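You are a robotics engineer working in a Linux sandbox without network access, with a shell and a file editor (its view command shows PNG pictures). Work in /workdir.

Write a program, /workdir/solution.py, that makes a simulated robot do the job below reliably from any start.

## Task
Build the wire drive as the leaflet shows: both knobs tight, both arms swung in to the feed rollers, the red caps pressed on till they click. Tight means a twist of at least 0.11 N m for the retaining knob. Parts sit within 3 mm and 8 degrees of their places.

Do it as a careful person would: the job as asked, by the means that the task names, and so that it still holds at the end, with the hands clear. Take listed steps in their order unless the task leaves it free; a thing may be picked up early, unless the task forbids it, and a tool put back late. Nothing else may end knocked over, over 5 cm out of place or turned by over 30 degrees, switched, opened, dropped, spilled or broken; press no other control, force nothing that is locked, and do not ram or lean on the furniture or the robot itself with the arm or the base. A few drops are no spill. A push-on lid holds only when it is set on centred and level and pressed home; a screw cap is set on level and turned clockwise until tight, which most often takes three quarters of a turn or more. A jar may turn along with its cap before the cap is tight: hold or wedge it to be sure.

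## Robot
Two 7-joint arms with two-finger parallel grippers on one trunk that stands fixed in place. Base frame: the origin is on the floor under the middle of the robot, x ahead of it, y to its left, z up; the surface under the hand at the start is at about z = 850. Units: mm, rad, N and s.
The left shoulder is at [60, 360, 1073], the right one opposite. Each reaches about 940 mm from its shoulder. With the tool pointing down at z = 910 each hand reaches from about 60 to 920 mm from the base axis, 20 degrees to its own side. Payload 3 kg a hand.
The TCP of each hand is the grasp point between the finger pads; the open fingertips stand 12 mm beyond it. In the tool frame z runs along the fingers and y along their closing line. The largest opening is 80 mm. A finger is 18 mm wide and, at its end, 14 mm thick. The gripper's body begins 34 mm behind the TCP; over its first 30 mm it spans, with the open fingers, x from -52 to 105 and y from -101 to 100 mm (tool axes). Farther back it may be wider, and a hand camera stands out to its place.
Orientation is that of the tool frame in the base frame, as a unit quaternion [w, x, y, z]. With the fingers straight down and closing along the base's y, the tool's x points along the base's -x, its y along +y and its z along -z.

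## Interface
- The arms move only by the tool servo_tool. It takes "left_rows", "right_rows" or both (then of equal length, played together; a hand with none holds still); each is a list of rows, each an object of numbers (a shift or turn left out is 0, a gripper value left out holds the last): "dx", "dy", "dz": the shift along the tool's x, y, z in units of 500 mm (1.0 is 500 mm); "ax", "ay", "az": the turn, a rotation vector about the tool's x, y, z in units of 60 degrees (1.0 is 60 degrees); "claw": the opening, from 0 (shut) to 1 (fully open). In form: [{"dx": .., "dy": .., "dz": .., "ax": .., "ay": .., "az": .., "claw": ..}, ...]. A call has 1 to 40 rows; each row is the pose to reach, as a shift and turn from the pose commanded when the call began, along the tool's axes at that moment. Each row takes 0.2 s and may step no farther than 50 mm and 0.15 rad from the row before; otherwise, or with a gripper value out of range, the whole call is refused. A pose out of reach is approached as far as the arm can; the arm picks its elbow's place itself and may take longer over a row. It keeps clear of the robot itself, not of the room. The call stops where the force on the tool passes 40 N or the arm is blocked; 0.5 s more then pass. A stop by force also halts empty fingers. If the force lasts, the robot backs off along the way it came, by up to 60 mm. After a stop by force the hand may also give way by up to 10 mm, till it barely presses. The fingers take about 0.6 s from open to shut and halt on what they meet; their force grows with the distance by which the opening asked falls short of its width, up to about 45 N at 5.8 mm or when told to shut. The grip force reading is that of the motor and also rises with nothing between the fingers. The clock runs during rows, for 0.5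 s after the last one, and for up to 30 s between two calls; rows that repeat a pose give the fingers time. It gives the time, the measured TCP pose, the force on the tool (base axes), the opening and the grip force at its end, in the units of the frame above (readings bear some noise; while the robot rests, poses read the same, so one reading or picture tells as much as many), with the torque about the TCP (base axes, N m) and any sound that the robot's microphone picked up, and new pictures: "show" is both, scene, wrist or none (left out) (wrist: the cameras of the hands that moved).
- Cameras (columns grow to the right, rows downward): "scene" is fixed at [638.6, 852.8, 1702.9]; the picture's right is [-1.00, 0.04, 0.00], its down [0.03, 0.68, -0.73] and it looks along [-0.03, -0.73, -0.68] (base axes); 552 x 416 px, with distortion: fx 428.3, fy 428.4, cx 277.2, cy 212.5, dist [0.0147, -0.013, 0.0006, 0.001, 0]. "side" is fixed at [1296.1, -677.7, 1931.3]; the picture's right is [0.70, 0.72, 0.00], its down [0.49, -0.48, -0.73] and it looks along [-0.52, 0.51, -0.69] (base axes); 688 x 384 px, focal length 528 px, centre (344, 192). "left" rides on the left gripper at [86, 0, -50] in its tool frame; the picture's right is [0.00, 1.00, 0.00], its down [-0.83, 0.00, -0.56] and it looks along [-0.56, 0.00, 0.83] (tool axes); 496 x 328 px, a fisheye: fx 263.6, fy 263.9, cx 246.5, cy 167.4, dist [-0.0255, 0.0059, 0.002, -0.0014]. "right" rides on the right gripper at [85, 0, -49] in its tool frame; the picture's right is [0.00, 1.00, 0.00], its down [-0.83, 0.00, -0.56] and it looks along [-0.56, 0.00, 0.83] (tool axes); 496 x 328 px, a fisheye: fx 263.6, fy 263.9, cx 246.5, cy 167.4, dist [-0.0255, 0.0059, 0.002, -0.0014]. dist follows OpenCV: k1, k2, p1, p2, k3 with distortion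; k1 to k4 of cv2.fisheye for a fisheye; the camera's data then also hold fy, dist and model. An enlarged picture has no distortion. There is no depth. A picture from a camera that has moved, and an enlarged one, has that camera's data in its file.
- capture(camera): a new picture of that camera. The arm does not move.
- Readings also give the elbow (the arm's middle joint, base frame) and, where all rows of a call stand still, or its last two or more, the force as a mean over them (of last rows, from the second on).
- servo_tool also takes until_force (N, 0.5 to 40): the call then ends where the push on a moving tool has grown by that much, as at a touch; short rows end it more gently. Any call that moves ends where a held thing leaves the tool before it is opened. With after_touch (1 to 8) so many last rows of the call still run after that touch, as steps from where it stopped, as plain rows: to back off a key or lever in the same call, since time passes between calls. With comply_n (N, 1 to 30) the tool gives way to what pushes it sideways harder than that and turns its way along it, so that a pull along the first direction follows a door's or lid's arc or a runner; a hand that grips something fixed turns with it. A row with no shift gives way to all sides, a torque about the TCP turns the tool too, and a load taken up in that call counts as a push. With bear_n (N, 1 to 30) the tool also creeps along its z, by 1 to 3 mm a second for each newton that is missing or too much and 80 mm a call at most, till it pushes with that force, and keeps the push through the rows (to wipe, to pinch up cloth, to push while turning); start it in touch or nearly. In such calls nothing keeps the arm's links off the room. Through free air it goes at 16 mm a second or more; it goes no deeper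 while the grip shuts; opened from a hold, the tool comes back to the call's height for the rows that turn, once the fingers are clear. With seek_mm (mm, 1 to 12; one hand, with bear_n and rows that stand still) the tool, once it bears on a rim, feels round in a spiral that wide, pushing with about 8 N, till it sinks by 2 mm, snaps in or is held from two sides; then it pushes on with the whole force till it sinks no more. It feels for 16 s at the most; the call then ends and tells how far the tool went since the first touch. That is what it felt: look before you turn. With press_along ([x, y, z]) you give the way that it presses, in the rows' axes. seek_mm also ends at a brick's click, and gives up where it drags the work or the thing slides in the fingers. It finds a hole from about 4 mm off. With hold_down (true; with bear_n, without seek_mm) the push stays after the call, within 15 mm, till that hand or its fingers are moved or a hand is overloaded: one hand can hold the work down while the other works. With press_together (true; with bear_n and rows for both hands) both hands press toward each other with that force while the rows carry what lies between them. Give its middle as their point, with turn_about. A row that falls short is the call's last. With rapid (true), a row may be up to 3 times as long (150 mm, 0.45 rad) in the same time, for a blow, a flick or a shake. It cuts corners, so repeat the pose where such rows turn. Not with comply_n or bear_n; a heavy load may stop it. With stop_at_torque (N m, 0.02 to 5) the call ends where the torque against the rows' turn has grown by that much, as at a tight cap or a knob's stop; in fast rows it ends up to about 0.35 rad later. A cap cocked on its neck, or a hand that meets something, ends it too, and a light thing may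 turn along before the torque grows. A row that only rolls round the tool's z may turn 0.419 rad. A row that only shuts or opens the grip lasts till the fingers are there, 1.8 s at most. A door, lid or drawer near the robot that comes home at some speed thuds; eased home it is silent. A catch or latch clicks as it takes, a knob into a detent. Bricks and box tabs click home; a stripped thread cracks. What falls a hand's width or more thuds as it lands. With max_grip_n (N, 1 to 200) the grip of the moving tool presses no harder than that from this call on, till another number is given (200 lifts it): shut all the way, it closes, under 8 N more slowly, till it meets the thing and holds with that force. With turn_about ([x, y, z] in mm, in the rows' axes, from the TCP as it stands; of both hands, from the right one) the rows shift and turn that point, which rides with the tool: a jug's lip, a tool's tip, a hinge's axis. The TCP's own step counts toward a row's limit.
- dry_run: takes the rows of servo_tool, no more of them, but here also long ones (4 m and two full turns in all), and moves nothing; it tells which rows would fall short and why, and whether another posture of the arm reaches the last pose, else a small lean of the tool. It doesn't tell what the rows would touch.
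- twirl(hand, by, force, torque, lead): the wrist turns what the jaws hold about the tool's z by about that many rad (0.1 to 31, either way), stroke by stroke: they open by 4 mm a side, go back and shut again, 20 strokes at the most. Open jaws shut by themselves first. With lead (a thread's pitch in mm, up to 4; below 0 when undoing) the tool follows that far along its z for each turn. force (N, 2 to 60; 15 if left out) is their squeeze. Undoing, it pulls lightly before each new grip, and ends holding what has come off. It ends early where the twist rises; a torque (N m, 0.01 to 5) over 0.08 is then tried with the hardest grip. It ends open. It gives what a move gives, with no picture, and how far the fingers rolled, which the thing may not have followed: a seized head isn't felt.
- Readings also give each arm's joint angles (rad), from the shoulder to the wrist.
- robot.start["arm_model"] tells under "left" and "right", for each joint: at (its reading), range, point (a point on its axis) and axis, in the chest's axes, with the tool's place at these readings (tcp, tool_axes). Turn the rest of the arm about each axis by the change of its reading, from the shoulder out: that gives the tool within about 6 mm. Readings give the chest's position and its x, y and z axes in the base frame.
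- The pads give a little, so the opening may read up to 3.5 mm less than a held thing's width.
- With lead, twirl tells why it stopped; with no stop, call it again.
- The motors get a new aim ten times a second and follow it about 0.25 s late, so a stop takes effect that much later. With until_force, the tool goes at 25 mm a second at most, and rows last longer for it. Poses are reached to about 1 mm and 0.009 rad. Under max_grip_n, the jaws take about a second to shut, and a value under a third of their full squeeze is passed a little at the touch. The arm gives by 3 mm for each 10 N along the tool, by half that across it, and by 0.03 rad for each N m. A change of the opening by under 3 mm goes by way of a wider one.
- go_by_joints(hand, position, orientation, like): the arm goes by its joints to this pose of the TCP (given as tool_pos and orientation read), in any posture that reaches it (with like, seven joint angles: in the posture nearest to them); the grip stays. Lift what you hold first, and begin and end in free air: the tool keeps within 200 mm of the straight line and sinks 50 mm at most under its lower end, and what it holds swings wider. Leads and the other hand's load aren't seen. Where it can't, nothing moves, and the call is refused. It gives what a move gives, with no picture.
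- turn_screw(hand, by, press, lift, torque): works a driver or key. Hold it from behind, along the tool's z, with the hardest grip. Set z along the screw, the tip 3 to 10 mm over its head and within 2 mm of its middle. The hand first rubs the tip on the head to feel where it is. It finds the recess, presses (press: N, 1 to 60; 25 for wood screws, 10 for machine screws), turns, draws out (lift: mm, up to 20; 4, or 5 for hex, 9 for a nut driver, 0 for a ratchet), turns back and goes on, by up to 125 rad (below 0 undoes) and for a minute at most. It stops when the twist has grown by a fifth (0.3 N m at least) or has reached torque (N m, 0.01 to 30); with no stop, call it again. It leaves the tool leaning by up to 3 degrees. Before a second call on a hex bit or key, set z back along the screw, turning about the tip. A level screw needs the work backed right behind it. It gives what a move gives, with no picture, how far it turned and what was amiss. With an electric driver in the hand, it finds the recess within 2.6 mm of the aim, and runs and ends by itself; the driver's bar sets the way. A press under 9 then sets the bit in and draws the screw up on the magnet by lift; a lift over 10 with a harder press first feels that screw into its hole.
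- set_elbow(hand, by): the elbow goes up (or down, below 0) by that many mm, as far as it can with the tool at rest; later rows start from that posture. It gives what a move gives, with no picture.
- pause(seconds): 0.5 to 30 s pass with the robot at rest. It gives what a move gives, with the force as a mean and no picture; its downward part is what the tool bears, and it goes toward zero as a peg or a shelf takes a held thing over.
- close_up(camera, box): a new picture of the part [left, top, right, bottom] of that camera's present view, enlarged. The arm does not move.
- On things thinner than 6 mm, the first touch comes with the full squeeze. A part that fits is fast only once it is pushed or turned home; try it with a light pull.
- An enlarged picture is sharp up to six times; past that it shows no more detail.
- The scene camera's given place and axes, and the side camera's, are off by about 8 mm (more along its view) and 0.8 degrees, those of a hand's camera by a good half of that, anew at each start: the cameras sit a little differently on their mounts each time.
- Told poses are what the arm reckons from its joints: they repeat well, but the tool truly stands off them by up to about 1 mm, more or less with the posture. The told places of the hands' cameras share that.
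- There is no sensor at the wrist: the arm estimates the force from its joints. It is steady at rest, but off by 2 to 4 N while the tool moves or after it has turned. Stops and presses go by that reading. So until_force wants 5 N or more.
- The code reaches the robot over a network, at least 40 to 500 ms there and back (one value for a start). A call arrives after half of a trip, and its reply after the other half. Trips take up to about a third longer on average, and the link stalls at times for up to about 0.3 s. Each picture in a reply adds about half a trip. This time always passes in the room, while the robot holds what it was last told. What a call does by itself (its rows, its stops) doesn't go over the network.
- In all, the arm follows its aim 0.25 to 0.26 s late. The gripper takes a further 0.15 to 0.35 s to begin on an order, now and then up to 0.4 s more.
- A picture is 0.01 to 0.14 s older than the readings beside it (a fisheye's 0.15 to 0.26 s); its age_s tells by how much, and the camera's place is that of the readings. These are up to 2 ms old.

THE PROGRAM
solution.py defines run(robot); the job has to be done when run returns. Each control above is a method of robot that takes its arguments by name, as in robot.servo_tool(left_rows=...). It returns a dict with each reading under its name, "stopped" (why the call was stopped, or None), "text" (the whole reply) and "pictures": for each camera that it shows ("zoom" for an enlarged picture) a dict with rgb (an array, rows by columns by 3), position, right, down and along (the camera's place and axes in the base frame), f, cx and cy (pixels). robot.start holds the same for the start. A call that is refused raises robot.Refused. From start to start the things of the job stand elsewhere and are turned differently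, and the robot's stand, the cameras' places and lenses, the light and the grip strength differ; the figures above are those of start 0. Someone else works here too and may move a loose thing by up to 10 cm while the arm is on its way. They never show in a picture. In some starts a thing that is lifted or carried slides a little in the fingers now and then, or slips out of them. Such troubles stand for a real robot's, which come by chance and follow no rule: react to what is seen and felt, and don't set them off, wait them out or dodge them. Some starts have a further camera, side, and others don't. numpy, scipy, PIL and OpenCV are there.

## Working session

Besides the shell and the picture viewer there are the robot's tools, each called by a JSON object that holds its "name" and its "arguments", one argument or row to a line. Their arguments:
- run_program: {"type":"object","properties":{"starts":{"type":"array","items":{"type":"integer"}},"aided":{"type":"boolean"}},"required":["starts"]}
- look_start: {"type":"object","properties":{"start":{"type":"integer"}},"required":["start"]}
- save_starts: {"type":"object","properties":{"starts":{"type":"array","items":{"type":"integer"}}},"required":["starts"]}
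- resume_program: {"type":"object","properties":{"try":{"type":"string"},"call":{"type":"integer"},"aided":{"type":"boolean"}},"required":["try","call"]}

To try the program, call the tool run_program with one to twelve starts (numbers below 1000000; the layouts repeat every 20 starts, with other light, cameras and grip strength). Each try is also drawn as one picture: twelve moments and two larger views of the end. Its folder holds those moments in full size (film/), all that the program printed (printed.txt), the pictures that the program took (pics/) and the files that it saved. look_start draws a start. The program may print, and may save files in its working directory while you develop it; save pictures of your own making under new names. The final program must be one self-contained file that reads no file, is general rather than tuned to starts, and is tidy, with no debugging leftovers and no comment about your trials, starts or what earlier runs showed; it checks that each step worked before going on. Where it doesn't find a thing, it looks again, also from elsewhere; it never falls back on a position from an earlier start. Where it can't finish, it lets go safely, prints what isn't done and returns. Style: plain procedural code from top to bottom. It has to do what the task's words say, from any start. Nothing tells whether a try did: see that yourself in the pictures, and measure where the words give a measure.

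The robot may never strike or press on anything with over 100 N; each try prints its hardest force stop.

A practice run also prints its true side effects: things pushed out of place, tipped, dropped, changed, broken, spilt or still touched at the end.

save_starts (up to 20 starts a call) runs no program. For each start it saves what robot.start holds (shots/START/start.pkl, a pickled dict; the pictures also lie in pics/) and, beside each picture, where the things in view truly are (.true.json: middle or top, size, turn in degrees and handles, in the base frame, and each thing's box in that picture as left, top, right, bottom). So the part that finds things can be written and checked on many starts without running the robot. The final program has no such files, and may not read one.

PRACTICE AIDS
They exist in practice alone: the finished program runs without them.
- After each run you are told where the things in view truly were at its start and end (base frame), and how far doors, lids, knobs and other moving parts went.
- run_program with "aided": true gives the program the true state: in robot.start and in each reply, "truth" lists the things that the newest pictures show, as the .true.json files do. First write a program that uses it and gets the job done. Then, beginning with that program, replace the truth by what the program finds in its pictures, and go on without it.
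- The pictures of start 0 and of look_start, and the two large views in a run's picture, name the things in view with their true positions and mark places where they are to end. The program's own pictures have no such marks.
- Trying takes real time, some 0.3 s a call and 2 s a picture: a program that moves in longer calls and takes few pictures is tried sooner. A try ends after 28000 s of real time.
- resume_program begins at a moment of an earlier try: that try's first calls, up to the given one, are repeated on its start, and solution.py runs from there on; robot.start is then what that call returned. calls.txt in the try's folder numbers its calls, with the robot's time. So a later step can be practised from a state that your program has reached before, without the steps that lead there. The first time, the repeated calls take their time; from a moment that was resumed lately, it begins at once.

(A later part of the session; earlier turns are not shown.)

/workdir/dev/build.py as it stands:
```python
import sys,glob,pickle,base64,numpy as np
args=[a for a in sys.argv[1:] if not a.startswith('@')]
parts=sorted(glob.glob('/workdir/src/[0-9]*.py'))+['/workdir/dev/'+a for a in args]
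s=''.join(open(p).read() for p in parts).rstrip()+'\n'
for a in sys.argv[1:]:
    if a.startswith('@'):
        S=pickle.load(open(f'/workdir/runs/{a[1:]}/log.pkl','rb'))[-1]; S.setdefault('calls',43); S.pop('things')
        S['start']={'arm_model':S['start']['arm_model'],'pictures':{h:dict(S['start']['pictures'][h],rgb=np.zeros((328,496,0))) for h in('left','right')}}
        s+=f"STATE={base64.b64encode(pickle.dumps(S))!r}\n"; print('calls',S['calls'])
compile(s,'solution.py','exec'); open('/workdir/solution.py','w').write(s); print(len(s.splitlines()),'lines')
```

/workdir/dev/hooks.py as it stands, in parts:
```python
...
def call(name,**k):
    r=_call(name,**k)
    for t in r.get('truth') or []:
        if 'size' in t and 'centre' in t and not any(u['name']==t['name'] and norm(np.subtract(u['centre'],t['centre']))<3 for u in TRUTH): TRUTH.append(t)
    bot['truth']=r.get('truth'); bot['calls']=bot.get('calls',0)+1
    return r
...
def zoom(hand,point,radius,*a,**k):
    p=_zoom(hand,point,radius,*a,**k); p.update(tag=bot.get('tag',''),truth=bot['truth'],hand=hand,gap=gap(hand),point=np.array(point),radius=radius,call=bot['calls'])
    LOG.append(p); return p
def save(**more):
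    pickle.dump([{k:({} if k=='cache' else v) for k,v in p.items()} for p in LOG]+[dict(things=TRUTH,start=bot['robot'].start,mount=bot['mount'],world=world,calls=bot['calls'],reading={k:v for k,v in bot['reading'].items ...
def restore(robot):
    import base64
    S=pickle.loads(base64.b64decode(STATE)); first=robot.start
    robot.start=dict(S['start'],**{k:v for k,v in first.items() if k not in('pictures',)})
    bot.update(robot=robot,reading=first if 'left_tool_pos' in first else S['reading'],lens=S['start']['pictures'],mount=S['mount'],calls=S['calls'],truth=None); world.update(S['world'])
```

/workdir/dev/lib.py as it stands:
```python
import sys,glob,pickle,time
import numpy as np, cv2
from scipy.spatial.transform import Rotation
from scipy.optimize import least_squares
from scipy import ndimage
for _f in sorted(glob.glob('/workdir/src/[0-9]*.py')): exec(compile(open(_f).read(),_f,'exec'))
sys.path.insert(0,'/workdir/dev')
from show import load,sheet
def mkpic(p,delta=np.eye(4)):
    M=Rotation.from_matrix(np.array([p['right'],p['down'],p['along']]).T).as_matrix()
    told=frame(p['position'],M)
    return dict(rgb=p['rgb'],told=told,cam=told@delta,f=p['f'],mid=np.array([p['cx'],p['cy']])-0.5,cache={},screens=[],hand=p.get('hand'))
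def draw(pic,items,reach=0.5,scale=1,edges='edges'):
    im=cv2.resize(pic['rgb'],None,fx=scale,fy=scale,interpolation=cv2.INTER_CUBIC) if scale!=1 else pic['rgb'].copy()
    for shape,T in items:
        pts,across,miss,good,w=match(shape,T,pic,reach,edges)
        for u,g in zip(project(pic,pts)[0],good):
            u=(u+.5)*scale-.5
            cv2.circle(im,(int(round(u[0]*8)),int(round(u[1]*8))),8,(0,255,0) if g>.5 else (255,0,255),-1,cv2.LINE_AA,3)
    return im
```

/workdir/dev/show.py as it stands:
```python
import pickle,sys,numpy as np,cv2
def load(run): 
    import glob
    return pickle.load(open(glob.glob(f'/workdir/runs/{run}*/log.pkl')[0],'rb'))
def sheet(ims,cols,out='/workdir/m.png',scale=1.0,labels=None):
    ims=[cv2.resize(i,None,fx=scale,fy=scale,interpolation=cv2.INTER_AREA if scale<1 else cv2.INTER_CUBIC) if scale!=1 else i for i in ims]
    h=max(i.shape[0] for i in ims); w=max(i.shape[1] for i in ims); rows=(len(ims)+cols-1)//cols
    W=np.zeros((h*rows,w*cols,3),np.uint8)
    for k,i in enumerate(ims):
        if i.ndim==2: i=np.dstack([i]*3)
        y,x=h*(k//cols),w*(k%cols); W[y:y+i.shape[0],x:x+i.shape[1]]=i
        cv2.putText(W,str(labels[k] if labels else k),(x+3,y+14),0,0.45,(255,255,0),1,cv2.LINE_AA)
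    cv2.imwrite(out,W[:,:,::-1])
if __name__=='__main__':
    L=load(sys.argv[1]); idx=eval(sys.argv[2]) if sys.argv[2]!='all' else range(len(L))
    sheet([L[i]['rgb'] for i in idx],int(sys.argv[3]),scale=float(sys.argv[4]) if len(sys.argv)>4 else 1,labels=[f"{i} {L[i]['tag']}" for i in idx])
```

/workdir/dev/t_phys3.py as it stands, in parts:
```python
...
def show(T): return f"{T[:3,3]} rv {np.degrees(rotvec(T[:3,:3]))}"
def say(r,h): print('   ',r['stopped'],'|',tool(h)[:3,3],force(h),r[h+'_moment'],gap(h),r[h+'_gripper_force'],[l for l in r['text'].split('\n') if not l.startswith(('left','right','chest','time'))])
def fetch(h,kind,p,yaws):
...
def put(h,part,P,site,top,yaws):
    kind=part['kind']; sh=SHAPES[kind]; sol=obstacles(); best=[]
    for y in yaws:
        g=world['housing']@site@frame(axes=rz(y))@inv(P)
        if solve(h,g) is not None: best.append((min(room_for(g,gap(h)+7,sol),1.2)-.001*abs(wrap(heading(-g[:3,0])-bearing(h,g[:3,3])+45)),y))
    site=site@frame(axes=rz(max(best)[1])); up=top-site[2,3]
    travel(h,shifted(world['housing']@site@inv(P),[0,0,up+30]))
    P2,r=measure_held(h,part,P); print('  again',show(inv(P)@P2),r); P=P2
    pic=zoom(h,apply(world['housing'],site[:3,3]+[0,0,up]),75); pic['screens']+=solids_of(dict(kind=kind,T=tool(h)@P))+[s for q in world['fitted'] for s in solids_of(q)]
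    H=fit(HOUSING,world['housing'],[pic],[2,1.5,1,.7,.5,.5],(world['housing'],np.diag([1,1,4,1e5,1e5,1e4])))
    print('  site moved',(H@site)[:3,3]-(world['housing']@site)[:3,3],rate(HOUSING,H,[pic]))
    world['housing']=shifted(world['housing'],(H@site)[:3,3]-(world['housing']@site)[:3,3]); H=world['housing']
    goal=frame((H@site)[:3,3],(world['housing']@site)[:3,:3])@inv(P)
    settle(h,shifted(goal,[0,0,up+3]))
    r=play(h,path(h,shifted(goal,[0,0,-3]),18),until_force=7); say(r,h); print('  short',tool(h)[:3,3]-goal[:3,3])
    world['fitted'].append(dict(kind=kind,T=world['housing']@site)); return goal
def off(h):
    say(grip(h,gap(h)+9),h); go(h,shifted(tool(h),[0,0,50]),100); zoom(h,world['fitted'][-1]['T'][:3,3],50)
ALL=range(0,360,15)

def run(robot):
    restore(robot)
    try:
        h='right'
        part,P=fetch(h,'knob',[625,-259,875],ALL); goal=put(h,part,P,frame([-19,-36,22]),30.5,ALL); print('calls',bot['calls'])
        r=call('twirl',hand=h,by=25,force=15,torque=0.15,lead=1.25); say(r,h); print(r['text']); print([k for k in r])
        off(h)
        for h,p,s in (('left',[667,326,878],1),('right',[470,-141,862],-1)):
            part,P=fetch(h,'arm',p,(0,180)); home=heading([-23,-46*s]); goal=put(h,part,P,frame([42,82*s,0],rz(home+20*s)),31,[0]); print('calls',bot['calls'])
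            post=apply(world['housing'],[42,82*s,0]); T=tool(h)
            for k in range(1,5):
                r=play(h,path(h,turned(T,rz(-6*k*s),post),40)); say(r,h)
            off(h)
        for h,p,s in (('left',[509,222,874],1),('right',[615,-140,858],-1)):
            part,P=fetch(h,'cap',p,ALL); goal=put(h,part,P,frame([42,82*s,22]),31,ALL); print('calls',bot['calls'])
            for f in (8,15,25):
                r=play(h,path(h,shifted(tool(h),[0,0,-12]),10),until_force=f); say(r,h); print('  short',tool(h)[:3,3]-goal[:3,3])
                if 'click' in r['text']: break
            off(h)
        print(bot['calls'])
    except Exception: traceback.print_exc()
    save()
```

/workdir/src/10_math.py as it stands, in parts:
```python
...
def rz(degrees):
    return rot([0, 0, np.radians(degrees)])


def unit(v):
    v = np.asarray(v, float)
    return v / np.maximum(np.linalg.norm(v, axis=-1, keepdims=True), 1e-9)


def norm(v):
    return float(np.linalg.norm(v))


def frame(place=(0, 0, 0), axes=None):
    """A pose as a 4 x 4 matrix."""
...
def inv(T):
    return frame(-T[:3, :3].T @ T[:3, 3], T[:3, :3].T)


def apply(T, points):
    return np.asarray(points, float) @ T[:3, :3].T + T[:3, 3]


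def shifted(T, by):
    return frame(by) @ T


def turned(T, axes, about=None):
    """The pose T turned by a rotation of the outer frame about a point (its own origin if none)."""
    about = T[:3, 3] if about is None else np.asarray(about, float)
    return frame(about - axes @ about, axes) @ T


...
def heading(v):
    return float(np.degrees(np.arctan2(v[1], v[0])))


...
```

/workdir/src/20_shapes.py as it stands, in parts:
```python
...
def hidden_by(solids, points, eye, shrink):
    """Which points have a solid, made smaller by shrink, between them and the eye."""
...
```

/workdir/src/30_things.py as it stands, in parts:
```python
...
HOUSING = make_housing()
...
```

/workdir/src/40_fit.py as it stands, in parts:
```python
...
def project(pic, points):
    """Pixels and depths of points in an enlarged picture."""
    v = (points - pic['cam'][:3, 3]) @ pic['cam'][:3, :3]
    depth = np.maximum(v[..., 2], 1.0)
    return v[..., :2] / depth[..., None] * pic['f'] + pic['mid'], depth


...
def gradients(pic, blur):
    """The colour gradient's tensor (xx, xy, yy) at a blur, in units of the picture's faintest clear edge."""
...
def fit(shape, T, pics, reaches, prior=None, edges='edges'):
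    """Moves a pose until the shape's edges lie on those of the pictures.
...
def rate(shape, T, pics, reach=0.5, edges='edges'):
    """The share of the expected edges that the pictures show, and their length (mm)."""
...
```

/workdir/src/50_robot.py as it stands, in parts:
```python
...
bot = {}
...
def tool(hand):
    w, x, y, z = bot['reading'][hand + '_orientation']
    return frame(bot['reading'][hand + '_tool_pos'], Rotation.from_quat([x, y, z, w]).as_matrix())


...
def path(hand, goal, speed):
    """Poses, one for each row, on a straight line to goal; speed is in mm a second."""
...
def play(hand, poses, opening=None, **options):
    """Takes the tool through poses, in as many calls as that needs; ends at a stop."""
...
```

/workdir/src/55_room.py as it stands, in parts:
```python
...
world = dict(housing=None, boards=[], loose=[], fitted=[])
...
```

```bash
cd /workdir/dev && head -48 ../runs/010_start0/printed.txt | cut -c1-600; python - <<'E'
from lib import *
L=load('010')[:-1]
print(len(L))
sheet([p['rgb'] for p in L if p['radius']<100][2:],7,scale=0.56)
E
```

```text
knob truth [ 625. -259.  866.] fit [ 625.53 -259.39  866.43] 0.010054550533804807 (0.6053174346198582, 492.20886608631946)
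  gap 26.6 held [ 0.46 -0.12 -0.64] rv [-0.01 -0.21  1.53] 0.5884803094116973
  again [-0.07 -0.04  0.06] rv [0.05 0.11 0.79] 0.611067695936772
  site moved [-0.98  0.26  1.13] (0.4948135974925413, 686.2027510186203)
    stopped in row 4 (right hand): the force on the tool changed by as much as was asked; the commanded pose now lies on the row's line, as far along as the tool got | [542.9 -19.2 952.4] [ 1.  -1.2 -1.3] [0.13, 0.01, 0.05] 26.6 44.8 ["stopped in row 4 (right hand): the force on the tool changed by as much as was asked; the commanded pose now lies on the row's line, as far along as the tool got"]
  short [ 0.52 -0.71  6.93]
calls 282
    None | [542.3 -19.  950.5] [-1.   0.5  1. ] [-0.13, -0.41, -0.08] 41.9 0.0 ['fingers rolled: 16.581', 'strokes: 6']
time_s: 509.6
left_tool_pos: [400.2, 389.9, 1198.3]
left_orientation: [0.0, -0.001, 1.0, -0.003]
left_contact_force: [-2.5, 0.2, -4.8]
left_mean force: [-1.93, 0.37, -4.45]
left_moment: [-0.44, -0.1, 0.35]
left_finger_gap: 49.6
left_gripper_force: 0.2
left_joint angles: [0.274, -0.721, -0.264, 2.377, -0.166, 1.47, 0.094]
left_elbow: [-77.1, 420.9, 1363.2]
right_tool_pos: [542.3, -19.0, 950.5]
right_orientation: [0.004, 0.566, 0.824, 0.002]
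right_contact_force: [-1.0, 0.5, 1.0]
right_mean force: [-1.02, 0.5, 1.21]
right_moment: [-0.13, -0.41, -0.08]
right_finger_gap: 41.9
right_gripper_force: 0.0
right_joint angles: [0.55, 0.267, 0.07, 2.049, -0.033, 0.819, 1.843]
right_elbow: [196.2, -270.0, 1355.9]
chest position: [0.0, 0.0, 1073.2]
chest axes: [[1.0, 0.0, 0.0], [0.0, 1.0, 0.0], [0.0, 0.0, 1.0]]
fingers rolled: 16.581
strokes: 6
['stopped', 'text', 'time_s', 'left_tool_pos', 'left_orientation', 'left_contact_force', 'left_mean force', 'left_moment', 'left_finger_gap', 'left_gripper_force', 'left_joint angles', 'left_elbow', 'right_tool_pos', 'right_orientation', 'right_contact_force', 'right_mean force', 'right_moment', 'right_finger_gap', 'right_gripper_force', 'right_joint angles', 'right_elbow', 'chest position', 'chest axes', 'fingers rolled', 'strokes', 'truth', 'pictures']
    None | [542.3 -19.  950.5] [-1.2  0.4  0.8] [-0.13, -0.42, -0.09] 50.9 0.1 []
arm truth [660.87 354.86 866.  ] fit [661.75 355.03 866.46] 0.07371402555844025 (0.4097607714158536, 1129.0587337508873)
  gap 21.8 held [ 1.   0.2 -0.5] rv [-0.12  0.11 -0.95] 0.5450971308290121
  again [ 0.24  0.05 -0.07] rv [0.2  0.12 0.1 ] 0.47982214668574097
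  site moved [ 0.67  0.34 -0.77] (0.6313820595526042, 622.6049543551312)
    stopped in row 4 (left hand): the force on the tool changed by as much as was asked; the commanded pose now lies on the row's line, as far along as the tool got | [603.9 101.5 947.8] [ 0.7  0.4 -0.7] [0.15, 0.0, 0.1] 21.8 45.4 ["stopped in row 4 (left hand): the force on the tool changed by as much as was asked; the commanded pose now lies on the row's line, as far along as the tool got"]
  short [ 0.21  0.61 30.61]
calls 311
    None | [604.1 101.3 947.8] [-0.5  1.   1.8] [-0.14, -0.21, 0.04] 21.8 44.9 []
    None | [604.2 100.8 947.8] [ 0.3 -0.8 -0.6] [0.14, -0.05, 0.07] 21.8 44.6 []
    None | [604.9 101.8 948. ] [-0.1 -0.2 -1.1] [0.17, -0.09, 0.13] 21.8 44.9 []
    None | [604.2 101.  948. ] [1.4 1.1 0.1] [0.16, 0.04, 0.02] 21.8 45.4 []
    None | [604.3 101.  948. ] [1.1 0.1 0.9] [0.06, -0.02, 0.09] 30.7 0.1 []
arm truth [ 444.2 -155.3  850. ] fit [ 444.29 -155.    850.84] 0.0564650558703574 (0.6147504853971354, 1106.265439938879)
  gap 21.8 held [ 0.45 -0.25 -0.6 ] rv [0.15 0.25 0.61] 0.5799587018701773
  again [ 0.13 -0.06 -0.07] rv [-0.04  0.01  0.04] 0.573413950540932
27
```

View /workdir/m.png

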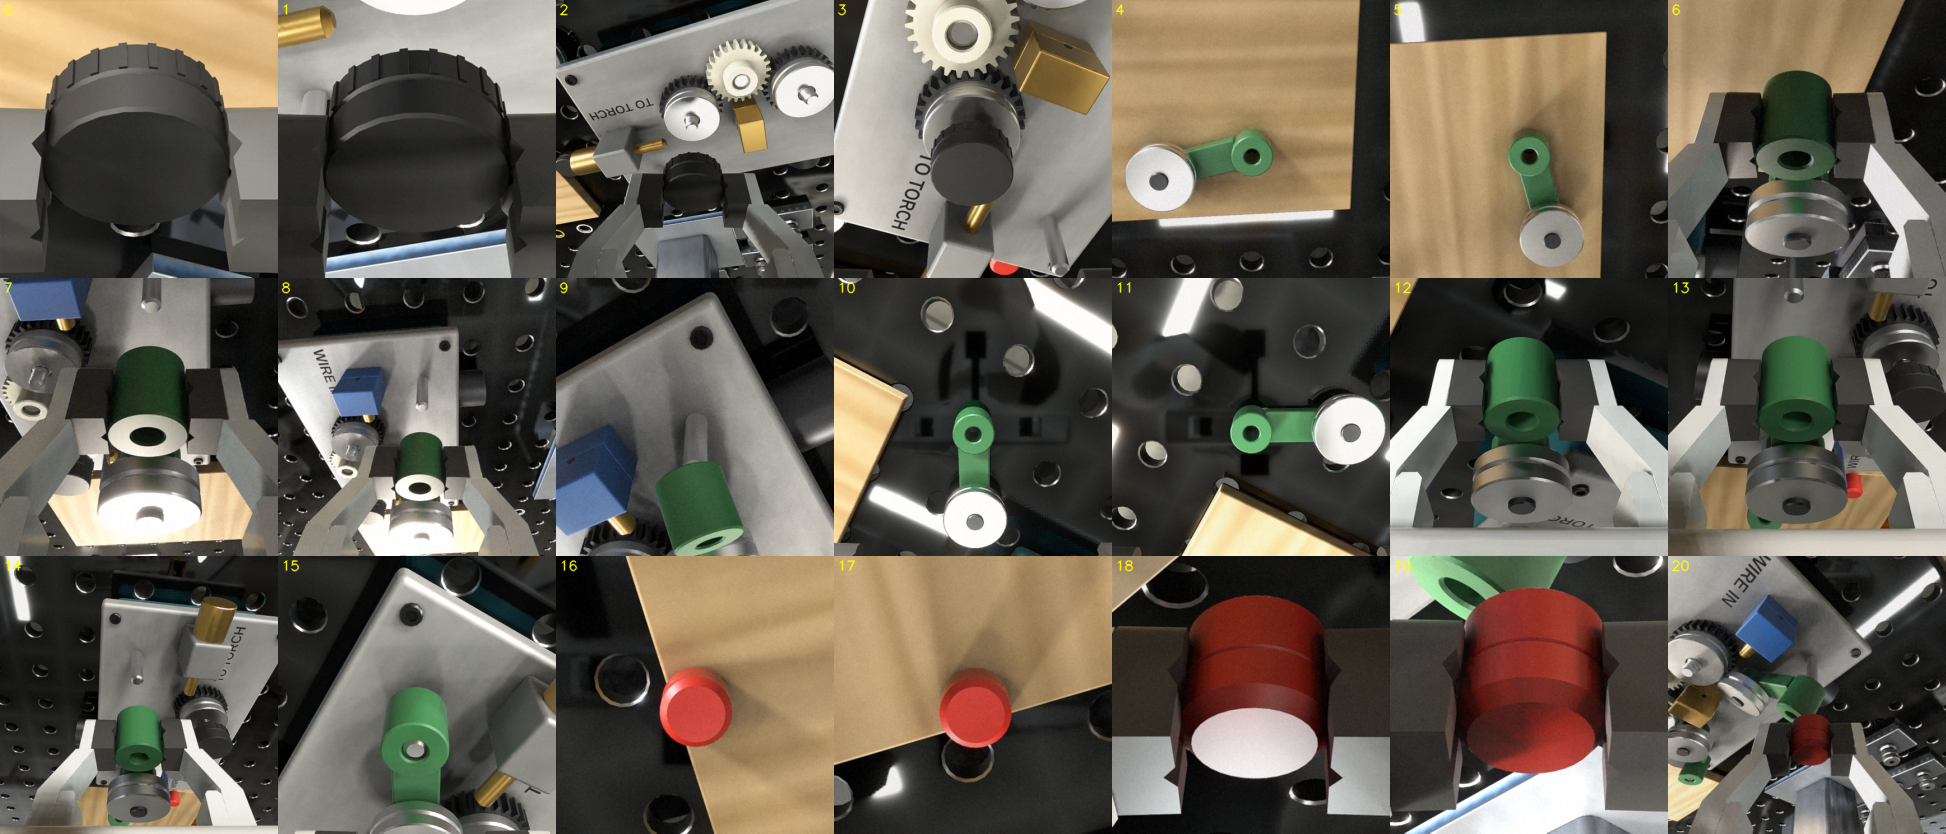

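```bash
cd /workdir && python - <<'E'
s=open('dev/t_phys3.py').read()
s=s[:s.index('def run(robot)')]
s+='''
def tr(h,name):
    zoom(h,tool(h)[:3,3],40); print('      ',[{k:v for k,v in t.items() if k!='box'} for t in bot['truth'] if name in t['name'] and norm(np.subtract(t['centre'],tool(h)[:3,3]))<50])
def run(robot):
    restore(robot)
    try:
        h='right'; tr(h,'knob')
        for by in (2,2,2,2,4,8,8,8):
            r=call('twirl',hand=h,by=by,force=15,torque=0.15,lead=1.25); say(r,h); tr(h,'knob')
    except Exception: traceback.print_exc()
    save()
'''
open('dev/t_phys4.py','w').write(s)
E
python dev/build.py hooks.py t_phys4.py @010_start0; sed -n 258,264p runs/010_start0/calls.txt;  grep -n twirl runs/010_start0/calls.txt
```

```text
calls 373
918 lines
258 441.6 s close_up
259 443.6 s servo_tool
260 445.1 s servo_tool
261 509.6 s twirl
262 511.0 s servo_tool
263 513.1 s servo_tool
264 513.3 s close_up
261:261 509.6 s twirl
```

View /workdir/runs/010_start0/film.png

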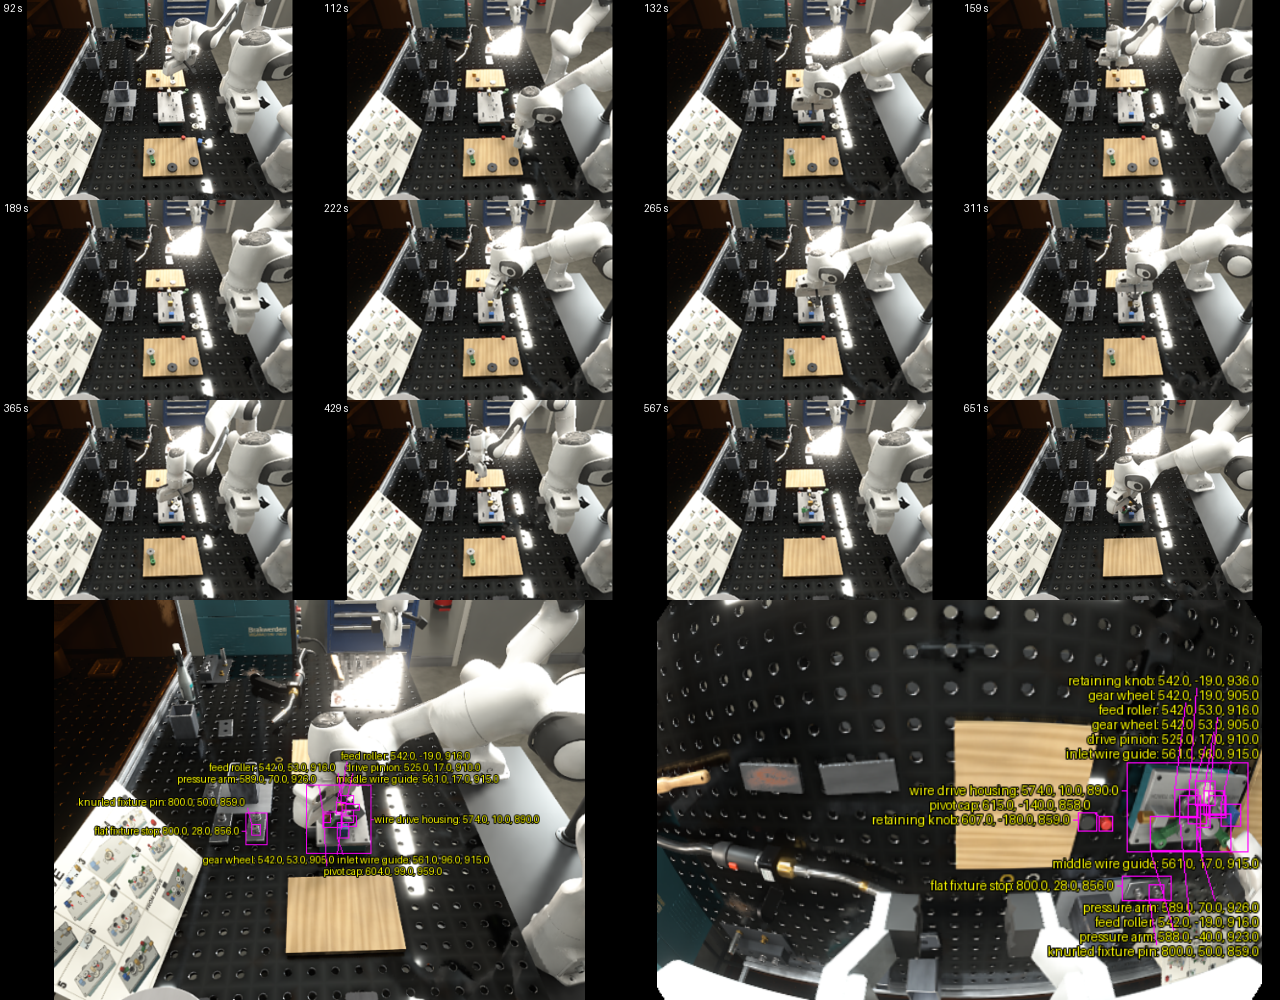

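{"name": "resume_program", "arguments": {
  "try": "010_start0",
  "call": 260,
  "aided": true
}}

```text
start 0: the program ran to its end; ended at 671 s after 17 calls; force stops 0; side effects: none; picture: runs/011_start0/film.png
truly, at the start (base frame, mm): middle wire guide middle [648.0, -311.0, 881.0], turned 83.0 degrees; inlet wire guide middle [422.0, 250.0, 865.0], turned 157.0 degrees; drive pinion middle [433.0, 137.0, 860.0], turned 95.0 degrees; gear wheel middle [477.0, 354.0, 871.0], turned 130.0 degrees; feed roller middle [435.0, 61.0, 856.0], turned 95.0 degrees; pressure arm middle [667.0, 326.0, 878.0], turned -78.0 degrees; gear wheel middle [576.0, 380.0, 871.0], turned 1.0 degrees; feed roller middle [526.0, -231.0, 872.0], turned 90.0 degrees; pressure arm middle [431.0, -98.0, 862.0], turned 49.0 degrees; retaining knob middle [607.0, -180.0, 859.0], turned 76.0 degrees; pivot cap middle [509.0, 222.0, 874.0], turned 52.0 degrees; retaining knob middle [625.0, -259.0, 875.0], turned -58.0 degrees; pivot cap middle [615.0, -140.0, 858.0], turned 93.0 degrees; roller board middle [575.0, -295.0, 858.0], turned -90.0 degrees; gear board middle [575.0, 315.0, 858.0], turned -90.0 degrees; wire drive housing middle [575.0, 10.0, 890.0], turned -90.0 degrees
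truly, at the end (base frame, mm): middle wire guide middle [561.0, 17.0, 915.0], turned 89.0 degrees; inlet wire guide middle [561.0, 96.0, 915.0], turned -91.0 degrees; drive pinion middle [525.0, 17.0, 910.0], turned -73.0 degrees; gear wheel middle [542.0, 53.0, 905.0], turned -119.0 degrees; feed roller middle [542.0, 53.0, 916.0], turned 28.0 degrees; pressure arm middle [667.0, 326.0, 878.0], turned -78.0 degrees; gear wheel middle [542.0, -19.0, 905.0], turned -63.0 degrees; feed roller middle [542.0, -19.0, 916.0], turned -28.0 degrees; pressure arm middle [470.0, -141.0, 862.0], turned 29.0 degrees; retaining knob middle [607.0, -180.0, 859.0], turned 76.0 degrees; pivot cap middle [509.0, 222.0, 874.0], turned 52.0 degrees; retaining knob middle [542.0, -19.0, 932.0], turned -3.0 degrees; pivot cap middle [615.0, -140.0, 858.0], turned 93.0 degrees; wire drive housing middle [574.0, 10.0, 890.0], turned -90.0 degrees; knurled fixture pin middle [800.0, 0.0, 859.0], turned -19.0 degrees; flat fixture stop middle [800.0, 28.0, 856.0], turned -90.0 degrees
       [{'name': 'retaining knob', 'centre': [542.0, -19.0, 939.0], 'size': [28.0, 28.0, 18.0], 'yaw': -99.0, 'tilt': 0, 'foot_top_z': [930.0, 948.0]}]
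    None | [541.7 -18.8 952.2] [-1.  -0.5  0.8] [0.1, -0.32, 0.1] 42.2 0.0 ['fingers rolled: 2.007', 'strokes: 3']
       [{'name': 'retaining knob', 'centre': [542.0, -19.0, 938.0], 'size': [28.0, 28.0, 18.0], 'yaw': 146.0, 'tilt': 0, 'foot_top_z': [929.0, 947.0]}]
    None | [542.5 -17.9 952.5] [ 1.  -1.4  1.3] [0.09, 0.07, -0.09] 42.9 0.1 ['fingers rolled: 2.007', 'strokes: 3']
       [{'name': 'retaining knob', 'centre': [542.0, -19.0, 938.0], 'size': [28.0, 28.0, 18.0], 'yaw': 32.0, 'tilt': 0, 'foot_top_z': [929.0, 947.0]}]
    None | [542.  -18.6 952.2] [-2.   0.2  0.2] [-0.09, -0.23, -0.02] 42.2 0.1 ['fingers rolled: 2.007', 'strokes: 2']
       [{'name': 'retaining knob', 'centre': [542.0, -19.0, 938.0], 'size': [28.0, 28.0, 18.0], 'yaw': -82.0, 'tilt': 0, 'foot_top_z': [929.0, 947.0]}]
    None | [542.2 -19.  951.9] [-0.5 -0.3  1.3] [-0.1, -0.23, -0.04] 41.9 0.1 ['fingers rolled: 2.007', 'strokes: 2']
       [{'name': 'retaining knob', 'centre': [542.0, -19.0, 937.0], 'size': [28.0, 28.0, 18.0], 'yaw': 163.0, 'tilt': 0, 'foot_top_z': [928.0, 946.0]}]
    None | [542.2 -18.5 951.9] [ 0.8 -4.5 -3.7] [0.04, 0.3, -0.28] 41.6 0.0 ['fingers rolled: 3.997', 'strokes: 3']
       [{'name': 'retaining knob', 'centre': [542.0, -19.0, 936.0], 'size': [28.0, 28.0, 18.0], 'yaw': -67.0, 'tilt': 0, 'foot_top_z': [927.0, 945.0]}]
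    None | [542.4 -19.1 951. ] [-1.5 -1.  -1.5] [-0.01, -0.12, -0.07] 41.6 0.0 ['fingers rolled: 7.994', 'strokes: 4']
       [{'name': 'retaining knob', 'centre': [542.0, -19.0, 935.0], 'size': [28.0, 28.0, 18.0], 'yaw': -165.0, 'tilt': 0, 'foot_top_z': [926.0, 944.0]}]
    None | [542.2 -18.6 948.6] [ 0.9 -2.9 -2.3] [0.0, 0.22, -0.19] 41.6 0.0 ['fingers rolled: 7.994', 'strokes: 4']
       [{'name': 'retaining knob', 'centre': [542.0, -19.0, 933.0], 'size': [28.0, 28.0, 18.0], 'yaw': 96.0, 'tilt': 0, 'foot_top_z': [924.0, 942.0]}]
    None | [542.3 -18.9 947.2] [-0.4 -0.6  2.9] [0.08, -0.04, -0.21] 41.9 0.0 ['fingers rolled: 7.994', 'strokes: 4']
       [{'name': 'retaining knob', 'centre': [542.0, -19.0, 932.0], 'size': [28.0, 28.0, 18.0], 'yaw': -3.0, 'tilt': 0, 'foot_top_z': [923.0, 941.0]}]
```

```bash
cd /workdir && python - <<'E'
s=open('dev/t_phys4.py').read()
s=s[:s.index('def run(robot)')]
s+='''
def run(robot):
    restore(robot)
    try:
        h='right'; world['housing']=frame([561.4,17,900.2])
        for by,tq in ((8,.15),(3,.15),(3,.2),(3,.3)):
            r=call('twirl',hand=h,by=by,force=15,torque=tq,lead=1.25); say(r,h); tr(h,'knob'); print({k:v for k,v in r.items() if not k.startswith(('left','right','chest','text','truth','pict'))})
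        off(h); world['fitted']=world['fitted'][:8]
        for h,p,s in (('left',[667,326,878],1),('right',[470,-141,862],-1)):
            part,P=fetch(h,'arm',p,(0,180)); home=heading([-23,-46*s]); goal=put(h,part,P,frame([42,82*s,0],rz(home+20*s)),31,[0]); print('calls',bot['calls'])
            for k in range(2):
                if tool(h)[2,3]-goal[2,3]>1:
                    t=bot['reading']['time_s']; r=play(h,[tool(h)]*2,bear_n=10,seek_mm=3); say(r,h); print('  short',tool(h)[:3,3]-goal[:3,3],r['time_s']-t)
            post=apply(world['housing'],[42,82*s,0]); T=shifted(tool(h),[0,0,.7])
            for k in (10,18,22,26):
                r=play(h,path(h,turned(T,rz(-k*s),post),40)); say(r,h); tr(h,'arm')
            off(h)
        for h,p,s in (('left',[509,222,874],1),('right',[615,-140,858],-1)):
            part,P=fetch(h,'cap',p,ALL); goal=put(h,part,P,frame([42,82*s,22]),31,ALL); print('calls',bot['calls'])
            t=bot['reading']['time_s']; r=play(h,[tool(h)]*2,bear_n=10,seek_mm=3); say(r,h); print('  short',tool(h)[:3,3]-goal[:3,3],r['time_s']-t)
            for f in (8,15,25):
                if 'click' in r['text']: break
                r=play(h,path(h,shifted(tool(h),[0,0,-12]),10),until_force=f); say(r,h); print('  short',tool(h)[:3,3]-goal[:3,3])
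            off(h)
    except Exception: traceback.print_exc()
    save()
'''
s=s.replace("np.diag([1,1,4,1e5,1e5,1e4])","np.diag([1,1,1e4,1e8,1e8,1e4])").replace('''print('   ',r['stopped'],'|',''','''print('   ',str(r['stopped'])[:30],'|',''').replace("'chest','time'","'chest','time','stopped in'")
open('dev/t_phys5.py','w').write(s)
E
python dev/build.py hooks.py t_phys5.py @011_start0; tail -1 runs/011_start0/calls.txt
```

```text
calls 390
936 lines
277 670.7 s close_up
```

{"name": "resume_program", "arguments": {
  "try": "011_start0",
  "call": 277,
  "aided": true
}}

```text
start 0: the program ran to its end; ended at 815 s after 48 calls; force stops 0; side effects: none; picture: runs/012_start0/film.png
truly, at the start (base frame, mm): middle wire guide middle [648.0, -311.0, 881.0], turned 83.0 degrees; inlet wire guide middle [422.0, 250.0, 865.0], turned 157.0 degrees; drive pinion middle [433.0, 137.0, 860.0], turned 95.0 degrees; gear wheel middle [477.0, 354.0, 871.0], turned 130.0 degrees; feed roller middle [435.0, 61.0, 856.0], turned 95.0 degrees; pressure arm middle [667.0, 326.0, 878.0], turned -78.0 degrees; gear wheel middle [576.0, 380.0, 871.0], turned 1.0 degrees; feed roller middle [526.0, -231.0, 872.0], turned 90.0 degrees; pressure arm middle [431.0, -98.0, 862.0], turned 49.0 degrees; retaining knob middle [607.0, -180.0, 859.0], turned 76.0 degrees; pivot cap middle [509.0, 222.0, 874.0], turned 52.0 degrees; retaining knob middle [625.0, -259.0, 875.0], turned -58.0 degrees; pivot cap middle [615.0, -140.0, 858.0], turned 93.0 degrees; roller board middle [575.0, -295.0, 858.0], turned -90.0 degrees; gear board middle [575.0, 315.0, 858.0], turned -90.0 degrees; wire drive housing middle [575.0, 10.0, 890.0], turned -90.0 degrees
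truly, at the end (base frame, mm): middle wire guide middle [559.0, 18.0, 915.0], turned 91.0 degrees; inlet wire guide middle [557.0, 98.0, 915.0], turned -87.0 degrees; drive pinion middle [523.0, 18.0, 910.0], turned -72.0 degrees; gear wheel middle [539.0, 54.0, 905.0], turned -117.0 degrees; feed roller middle [540.0, 54.0, 916.0], turned 29.0 degrees; pressure arm middle [588.0, 74.0, 912.0], turned -113.0 degrees; gear wheel middle [541.0, -18.0, 905.0], turned -62.0 degrees; feed roller middle [541.0, -18.0, 916.0], turned -27.0 degrees; pressure arm middle [470.0, -141.0, 862.0], turned 29.0 degrees; retaining knob middle [607.0, -180.0, 859.0], turned 76.0 degrees; pivot cap middle [509.0, 222.0, 874.0], turned 52.0 degrees; retaining knob middle [541.0, -18.0, 931.0], turned -99.0 degrees; pivot cap middle [615.0, -140.0, 858.0], turned 93.0 degrees; wire drive housing middle [572.0, 12.0, 890.0], turned -89.0 degrees; knurled fixture pin middle [800.0, 50.0, 859.0], turned -90.0 degrees; gear board middle [575.0, 315.0, 858.0], turned -90.0 degrees
truly, parts that move: emergency stop knob slides from 0 (shut) to 7 (open) mm: 0 at the start, 0 to 0 on the way, 0 at the end
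lled': 3.002, 'strokes': 3}
    None | [542.3 -19.9 946.6] [-0.6 -0.9 -1.9] [-0.01, 0.23, -0.04] 50.9 0.1 []
arm truth [660.87 354.86 866.  ] fit [661.39 355.01 866.83] 0.04661778305964465 (0.4438585993758553, 1130.277341288527)
  gap 21.8 held [-0.38  0.23 -0.69] rv [0.23 0.13 0.11] 0.5625638928478314
  again [0.09 0.06 0.28] rv [0.07 0.54 0.01] 0.48224405348659233
  site moved [0.44 0.46 0.01] (0.5939352607310171, 595.75233213511)
    stopped in row 4 (left hand):  | [603.9  99.9 947.9] [0.7 2.  1.5] [-0.23, 0.09, 0.03] 21.8 45.5 []
  short [ 0.27  0.52 31.27]
calls 426
    stopped in row 2 (left hand):  | [603.4  98.  918.2] [ 0.4  0.3 -1.5] [-0.21, 0.19, 0.08] 21.8 44.9 ['the left tool went since the first touch: [-0.4, -1.7, -29.8]']
  short [-0.23 -1.38  1.57] 5.0
    stopped in row 2 (left hand):  | [601.3  99.5 917.3] [0.2 3.9 1. ] [-0.37, 0.25, -0.04] 21.8 45.2 ['the left tool went since the first touch: [-2.2, 1.5, -0.5]']
  short [-2.33  0.12  0.67] 11.200000000000045
    None | [601.3  99.5 918.2] [ 2.3 -0.3 -0.4] [-0.02, 0.29, 0.48] 21.4 45.2 []
       [{'name': 'pressure arm', 'centre': [595.0, 72.0, 913.0], 'size': [81.0, 37.0, 24.0], 'yaw': -103.0, 'tilt': 2, 'foot_top_z': [901.0, 926.0]}]
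    None | [600.5  97.8 919.6] [ 0.2 -3.3  4.3] [0.39, 0.79, 1.02] 21.4 44.5 []
       [{'name': 'pressure arm', 'centre': [594.0, 72.0, 914.0], 'size': [81.0, 37.0, 24.0], 'yaw': -103.0, 'tilt': 2, 'foot_top_z': [902.0, 927.0]}]
    None | [600.4  97.8 920.6] [-2.2 -9.6  9.3] [0.64, 1.22, 1.32] 21.4 45.5 []
       [{'name': 'pressure arm', 'centre': [593.0, 72.0, 915.0], 'size': [81.0, 37.0, 24.0], 'yaw': -107.0, 'tilt': 2, 'foot_top_z': [903.0, 928.0]}]
    None | [600.6  98.5 919.6] [ -6.3 -10.6  11.7] [0.2, 0.67, 0.13] 21.4 45.5 []
       [{'name': 'pressure arm', 'centre': [590.0, 74.0, 914.0], 'size': [81.0, 37.0, 24.0], 'yaw': -114.0, 'tilt': 0, 'foot_top_z': [901.0, 926.0]}]
    None | [601.6  98.2 921. ] [2.7 2.9 1.4] [-0.3, 0.1, 0.01] 30.1 0.0 []
Traceback (most recent call last):
  File "solution.py", line 926, in run
    off(h)
    ~~~^^^
  File "solution.py", line 904, in off
    say(grip(h,gap(h)+9),h); go(h,shifted(tool(h),[0,0,50]),100); zoom(h,world['fitted'][-1]['T'][:3,3],50)
                             ~~^^^^^^^^^^^^^^^^^^^^^^^^^^^^^^^^^
  File "solution.py", line 602, in go
    raise Trouble(f'the {hand} hand did not get there: {reply["stopped"] or "it fell short"}')
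<run_path>.Trouble: the left hand did not get there: it fell short
```

```bash
cd /workdir && sed "s/'size': [^]]*], //; s/'name': //" runs/012_start0/printed.txt | head -40 | cut -c1-330
```

```text
    the twist at the wrist rose to | [542.  -18.5 946.7] [-0.5 -3.2 -3.6] [0.15, 0.17, 0.07] 41.9 0.1 ['fingers rolled: 1.518', 'strokes: 3', 'stopped: the twist at the wrist rose to the torque asked for']
       [{'retaining knob', 'centre': [542.0, -19.0, 931.0], 'yaw': -98.0, 'tilt': 0, 'foot_top_z': [922.0, 940.0]}]
{'stopped': 'the twist at the wrist rose to the torque asked for', 'time_s': 696.5, 'fingers rolled': 1.518, 'strokes': 3}
    the twist at the wrist rose to | [542.1 -18.9 946.7] [-1.2 -3.7 -3.3] [0.06, 0.13, -0.07] 41.9 0.0 ['fingers rolled: 0.035', 'strokes: 2', 'stopped: the twist at the wrist rose to the torque asked for']
       [{'retaining knob', 'centre': [542.0, -19.0, 931.0], 'yaw': -98.0, 'tilt': 0, 'foot_top_z': [922.0, 940.0]}]
{'stopped': 'the twist at the wrist rose to the torque asked for', 'time_s': 710.5, 'fingers rolled': 0.035, 'strokes': 2}
    the twist at the wrist rose to | [542.1 -18.9 946.7] [-0.8 -2.6 -4.5] [0.14, 0.22, -0.17] 41.9 0.0 ['fingers rolled: 0.035', 'strokes: 2', 'stopped: the twist at the wrist rose to the torque asked for']
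       [{'retaining knob', 'centre': [542.0, -19.0, 931.0], 'yaw': -100.0, 'tilt': 0, 'foot_top_z': [922.0, 940.0]}]
{'stopped': 'the twist at the wrist rose to the torque asked for', 'time_s': 724.9, 'fingers rolled': 0.035, 'strokes': 2}
    None | [542.3 -19.9 946.6] [-0.9 -1.1 -1.9] [-0.02, 0.19, -0.04] 41.9 0.1 ['fingers rolled: 3.002', 'strokes: 3']
       [{'retaining knob', 'centre': [542.0, -19.0, 931.0], 'yaw': -100.0, 'tilt': 0, 'foot_top_z': [922.0, 940.0]}]
{'stopped': None, 'time_s': 745.0, 'fingers rolled': 3.002, 'strokes': 3}
    None | [542.3 -19.9 946.6] [-0.6 -0.9 -1.9] [-0.01, 0.23, -0.04] 50.9 0.1 []
arm truth [660.87 354.86 866.  ] fit [661.39 355.01 866.83] 0.04661778305964465 (0.4438585993758553, 1130.277341288527)
  gap 21.8 held [-0.38  0.23 -0.69] rv [0.23 0.13 0.11] 0.5625638928478314
  again [0.09 0.06 0.28] rv [0.07 0.54 0.01] 0.48224405348659233
  site moved [0.44 0.46 0.01] (0.5939352607310171, 595.75233213511)
    stopped in row 4 (left hand):  | [603.9  99.9 947.9] [0.7 2.  1.5] [-0.23, 0.09, 0.03] 21.8 45.5 []
  short [ 0.27  0.52 31.27]
calls 426
    stopped in row 2 (left hand):  | [603.4  98.  918.2] [ 0.4  0.3 -1.5] [-0.21, 0.19, 0.08] 21.8 44.9 ['the left tool went since the first touch: [-0.4, -1.7, -29.8]']
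  short [-0.23 -1.38  1.57] 5.0
    stopped in row 2 (left hand):  | [601.3  99.5 917.3] [0.2 3.9 1. ] [-0.37, 0.25, -0.04] 21.8 45.2 ['the left tool went since the first touch: [-2.2, 1.5, -0.5]']
  short [-2.33  0.12  0.67] 11.200000000000045
    None | [601.3  99.5 918.2] [ 2.3 -0.3 -0.4] [-0.02, 0.29, 0.48] 21.4 45.2 []
       [{'pressure arm', 'centre': [595.0, 72.0, 913.0], 'yaw': -103.0, 'tilt': 2, 'foot_top_z': [901.0, 926.0]}]
    None | [600.5  97.8 919.6] [ 0.2 -3.3  4.3] [0.39, 0.79, 1.02] 21.4 44.5 []
       [{'pressure arm', 'centre': [594.0, 72.0, 914.0], 'yaw': -103.0, 'tilt': 2, 'foot_top_z': [902.0, 927.0]}]
    None | [600.4  97.8 920.6] [-2.2 -9.6  9.3] [0.64, 1.22, 1.32] 21.4 45.5 []
       [{'pressure arm', 'centre': [593.0, 72.0, 915.0], 'yaw': -107.0, 'tilt': 2, 'foot_top_z': [903.0, 928.0]}]
    None | [600.6  98.5 919.6] [ -6.3 -10.6  11.7] [0.2, 0.67, 0.13] 21.4 45.5 []
       [{'pressure arm', 'centre': [590.0, 74.0, 914.0], 'yaw': -114.0, 'tilt': 0, 'foot_top_z': [901.0, 926.0]}]
    None | [601.6  98.2 921. ] [2.7 2.9 1.4] [-0.3, 0.1, 0.01] 30.1 0.0 []
Traceback (most recent call last):
  File "solution.py", line 926, in run
    off(h)
    ~~~^^^
  File "solution.py", line 904, in off
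    say(grip(h,gap(h)+9),h); go(h,shifted(tool(h),[0,0,50]),100); zoom(h,world['fitted'][-1]['T'][:3,3],50)
                             ~~^^^^^^^^^^^^^^^^^^^^^^^^^^^^^^^^^
```

```bash
cd /workdir
cat > src/45_scan.py <<'E'
# ---------------------------------------------------------------- searching pictures for shapes

def from_above(pic, middle, half, step):
    """The picture as a camera in its place would take it looking straight down: step mm a pixel at middle's level."""
    view = dict(pic, cam=frame(pic['cam'][:3, 3], np.diag([1.0, -1.0, -1.0])), f=(pic['cam'][2, 3] - middle[2]) / step,
                mid=np.zeros(2), cache={})
    size = int(2 * half / step)
    view['mid'] = size / 2 - project(view, np.asarray(middle, float))[0]
    old, new = (np.array([[p['f'], 0, p['mid'][0]], [0, p['f'], p['mid'][1]], [0, 0, 1]]) @ p['cam'][:3, :3].T for p in (pic, view))
    view['rgb'] = cv2.warpPerspective(pic['rgb'], new @ np.linalg.inv(old), (size, size), borderMode=cv2.BORDER_REPLICATE)
    inside = cv2.warpPerspective(np.ones(pic['rgb'].shape[:2], np.uint8), new @ np.linalg.inv(old), (size, size))
    tensor, maps = gradients(view, 1.0), []
    for k in range(12):
        nx, ny = np.cos(k * np.pi / 12), np.sin(k * np.pi / 12)
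        across = tensor[..., 0] * nx * nx + 2 * tensor[..., 1] * nx * ny + tensor[..., 2] * ny * ny
        clear = np.maximum(4 * across - 3 * (tensor[..., 0] + tensor[..., 2]), 0) / (across + 1)
        by = np.array([round(ny), round(nx)])
        crest = (across >= np.roll(across, by, (0, 1))) & (across >= np.roll(across, -by, (0, 1)))
        clear = (clear * crest * inside).astype(np.float32)
        wide = [cv2.dilate(clear, cv2.getStructuringElement(cv2.MORPH_ELLIPSE, (n, n))) for n in (3, 5)]
        maps.append(np.where(inside, (wide[0] + wide[1]) / 2, np.float32(0.2))[::2, ::2])
    view['maps'] = np.pad(maps, ((0, 0), (MARGIN, MARGIN), (MARGIN, MARGIN)), constant_values=0.2)
    return view


def scan(view, shape, poses, spot, half, count):
    """Slides each pose within half (mm) of a spot; gives the count best places as (merit, pose)."""
    rows, eye = shape['rough'][::max(1, len(shape['rough']) // 130)], view['cam'][:3, 3]
    poses = frame(spot) @ poses
    eyes = np.einsum('mji,mj->mi', poses[:, :3, :3], eye - poses[:, :3, 3])
    to_eye = unit(eyes[:, None] - rows[:, :3])
    a, b = (to_eye * rows[:, 6:9]).sum(2), (to_eye * rows[:, 9:12]).sum(2)
    which, row = np.nonzero((a * b <= 0) | ((rows[:, 13] == 0) & (np.maximum(a, b) > 0.1)))
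    keep = ~hidden_by(shape['solids'], rows[row, :3], eyes[which], 0.6)
    which, row = which[keep], row[keep]
    points, ways = (np.einsum('nij,nj->ni', poses[which, :3, :3], rows[row, i:i + 3]) for i in (0, 3))
    pixels, depth = project(view, points + poses[which, :3, 3])
    along = project(view, points + poses[which, :3, 3] + ways)[0] - pixels
    weight = rows[row, 12] * np.minimum(np.linalg.norm(along, axis=1) * depth / view['f'], 1) * np.where((a * b <= 0)[which, row], 1, 0.6)
    weight = (weight * len(shape['rough']) / len(rows)).astype(np.float32)
    direction = np.round(np.arctan2(along[:, 0], -along[:, 1]) * 12 / np.pi).astype(int) % 12
    pitch = 2 * np.median(depth) / view['f']
    n = int(half / pitch) + 1
    windows = np.lib.stride_tricks.sliding_window_view(view['maps'], (2 * n + 1, 2 * n + 1), (1, 2))
    u, v = np.clip(np.round(pixels / 2).astype(int) + MARGIN - n, 0, windows.shape[1] - 1).T
    starts = np.searchsorted(which, np.arange(len(poses) + 1))
    scores = np.array([np.tensordot(weight[i:j], windows[direction[i:j], v[i:j], u[i:j]], 1) - 0.3 * weight[i:j].sum()
                       for i, j in zip(starts, starts[1:])])
    best, found = scores.max(0), []
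    peaks = np.argwhere(best == ndimage.maximum_filter(best, 9))
    for v, u in sorted(map(tuple, peaks), key=lambda p: -best[p])[:count]:
        found.append((float(best[v, u]), shifted(poses[scores[:, v, u].argmax()], [(u - n) * pitch, (n - v) * pitch, 0])))
    return found


MARGIN = 90


E
cat > dev/e.py <<'E'
from lib import *
np.set_printoptions(precision=2,suppress=True,linewidth=200)
ims=[]
for run in ('007_start26','007_start32','008_start0','008_start17'):
    L=load(run); p=L[0]; p.setdefault('screens',[]); t=time.time()
    v=from_above(p,[610,15,900],300,1.5)
    poses=np.array([frame([0,0,0],rz(a)) for a in range(0,360,3)])
    f=scan(v,HOUSING,poses,[610,15,900],200,3)
    print([(round(m),T[:3,3],heading(T[:3,0])) for m,T in f],time.time()-t)
    T=fit(HOUSING,f[0][1],[p],[6,5,4,3,2,2],edges='rough'); print(T[:3,3],rate(HOUSING,T,[p],1.5,'rough'))
    ims.append(draw(v,[(HOUSING,T)],1.5,edges='rough'))
sheet(ims,4)
E
cd dev; python e.py
```

```text
[(414, array([661.,  18., 900.]), 0.0), (347, array([661.,  -3., 900.]), 0.0), (291, array([661.,  60., 900.]), 0.0)] 0.07695198059082031
[665.99  19.94 888.62] (0.63675084307166, 1219.264488382083)
[(596, array([658., 120., 900.]), 0.0), (344, array([658.,  78., 900.]), 0.0), (327, array([ 658., -150.,  900.]), -90.00000000000001)] 0.09188389778137207
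[657.25 119.69 899.05] (0.6601603566712961, 1201.8381994486565)
[(646, array([565.,  12., 900.]), 0.0), (368, array([565., -21., 900.]), 0.0), (300, array([565.,  69., 900.]), 0.0)] 0.08697032928466797
[563.87  12.93 897.08] (0.7691264227855561, 1053.403072753953)
[(690, array([568.,  18., 900.]), 0.0), (377, array([568.,  -9., 900.]), 0.0), (341, array([568.,  51., 900.]), 0.0)] 0.0822300910949707
[568.33  18.83 896.76] (0.7752673588583686, 1052.1384557078172)
```

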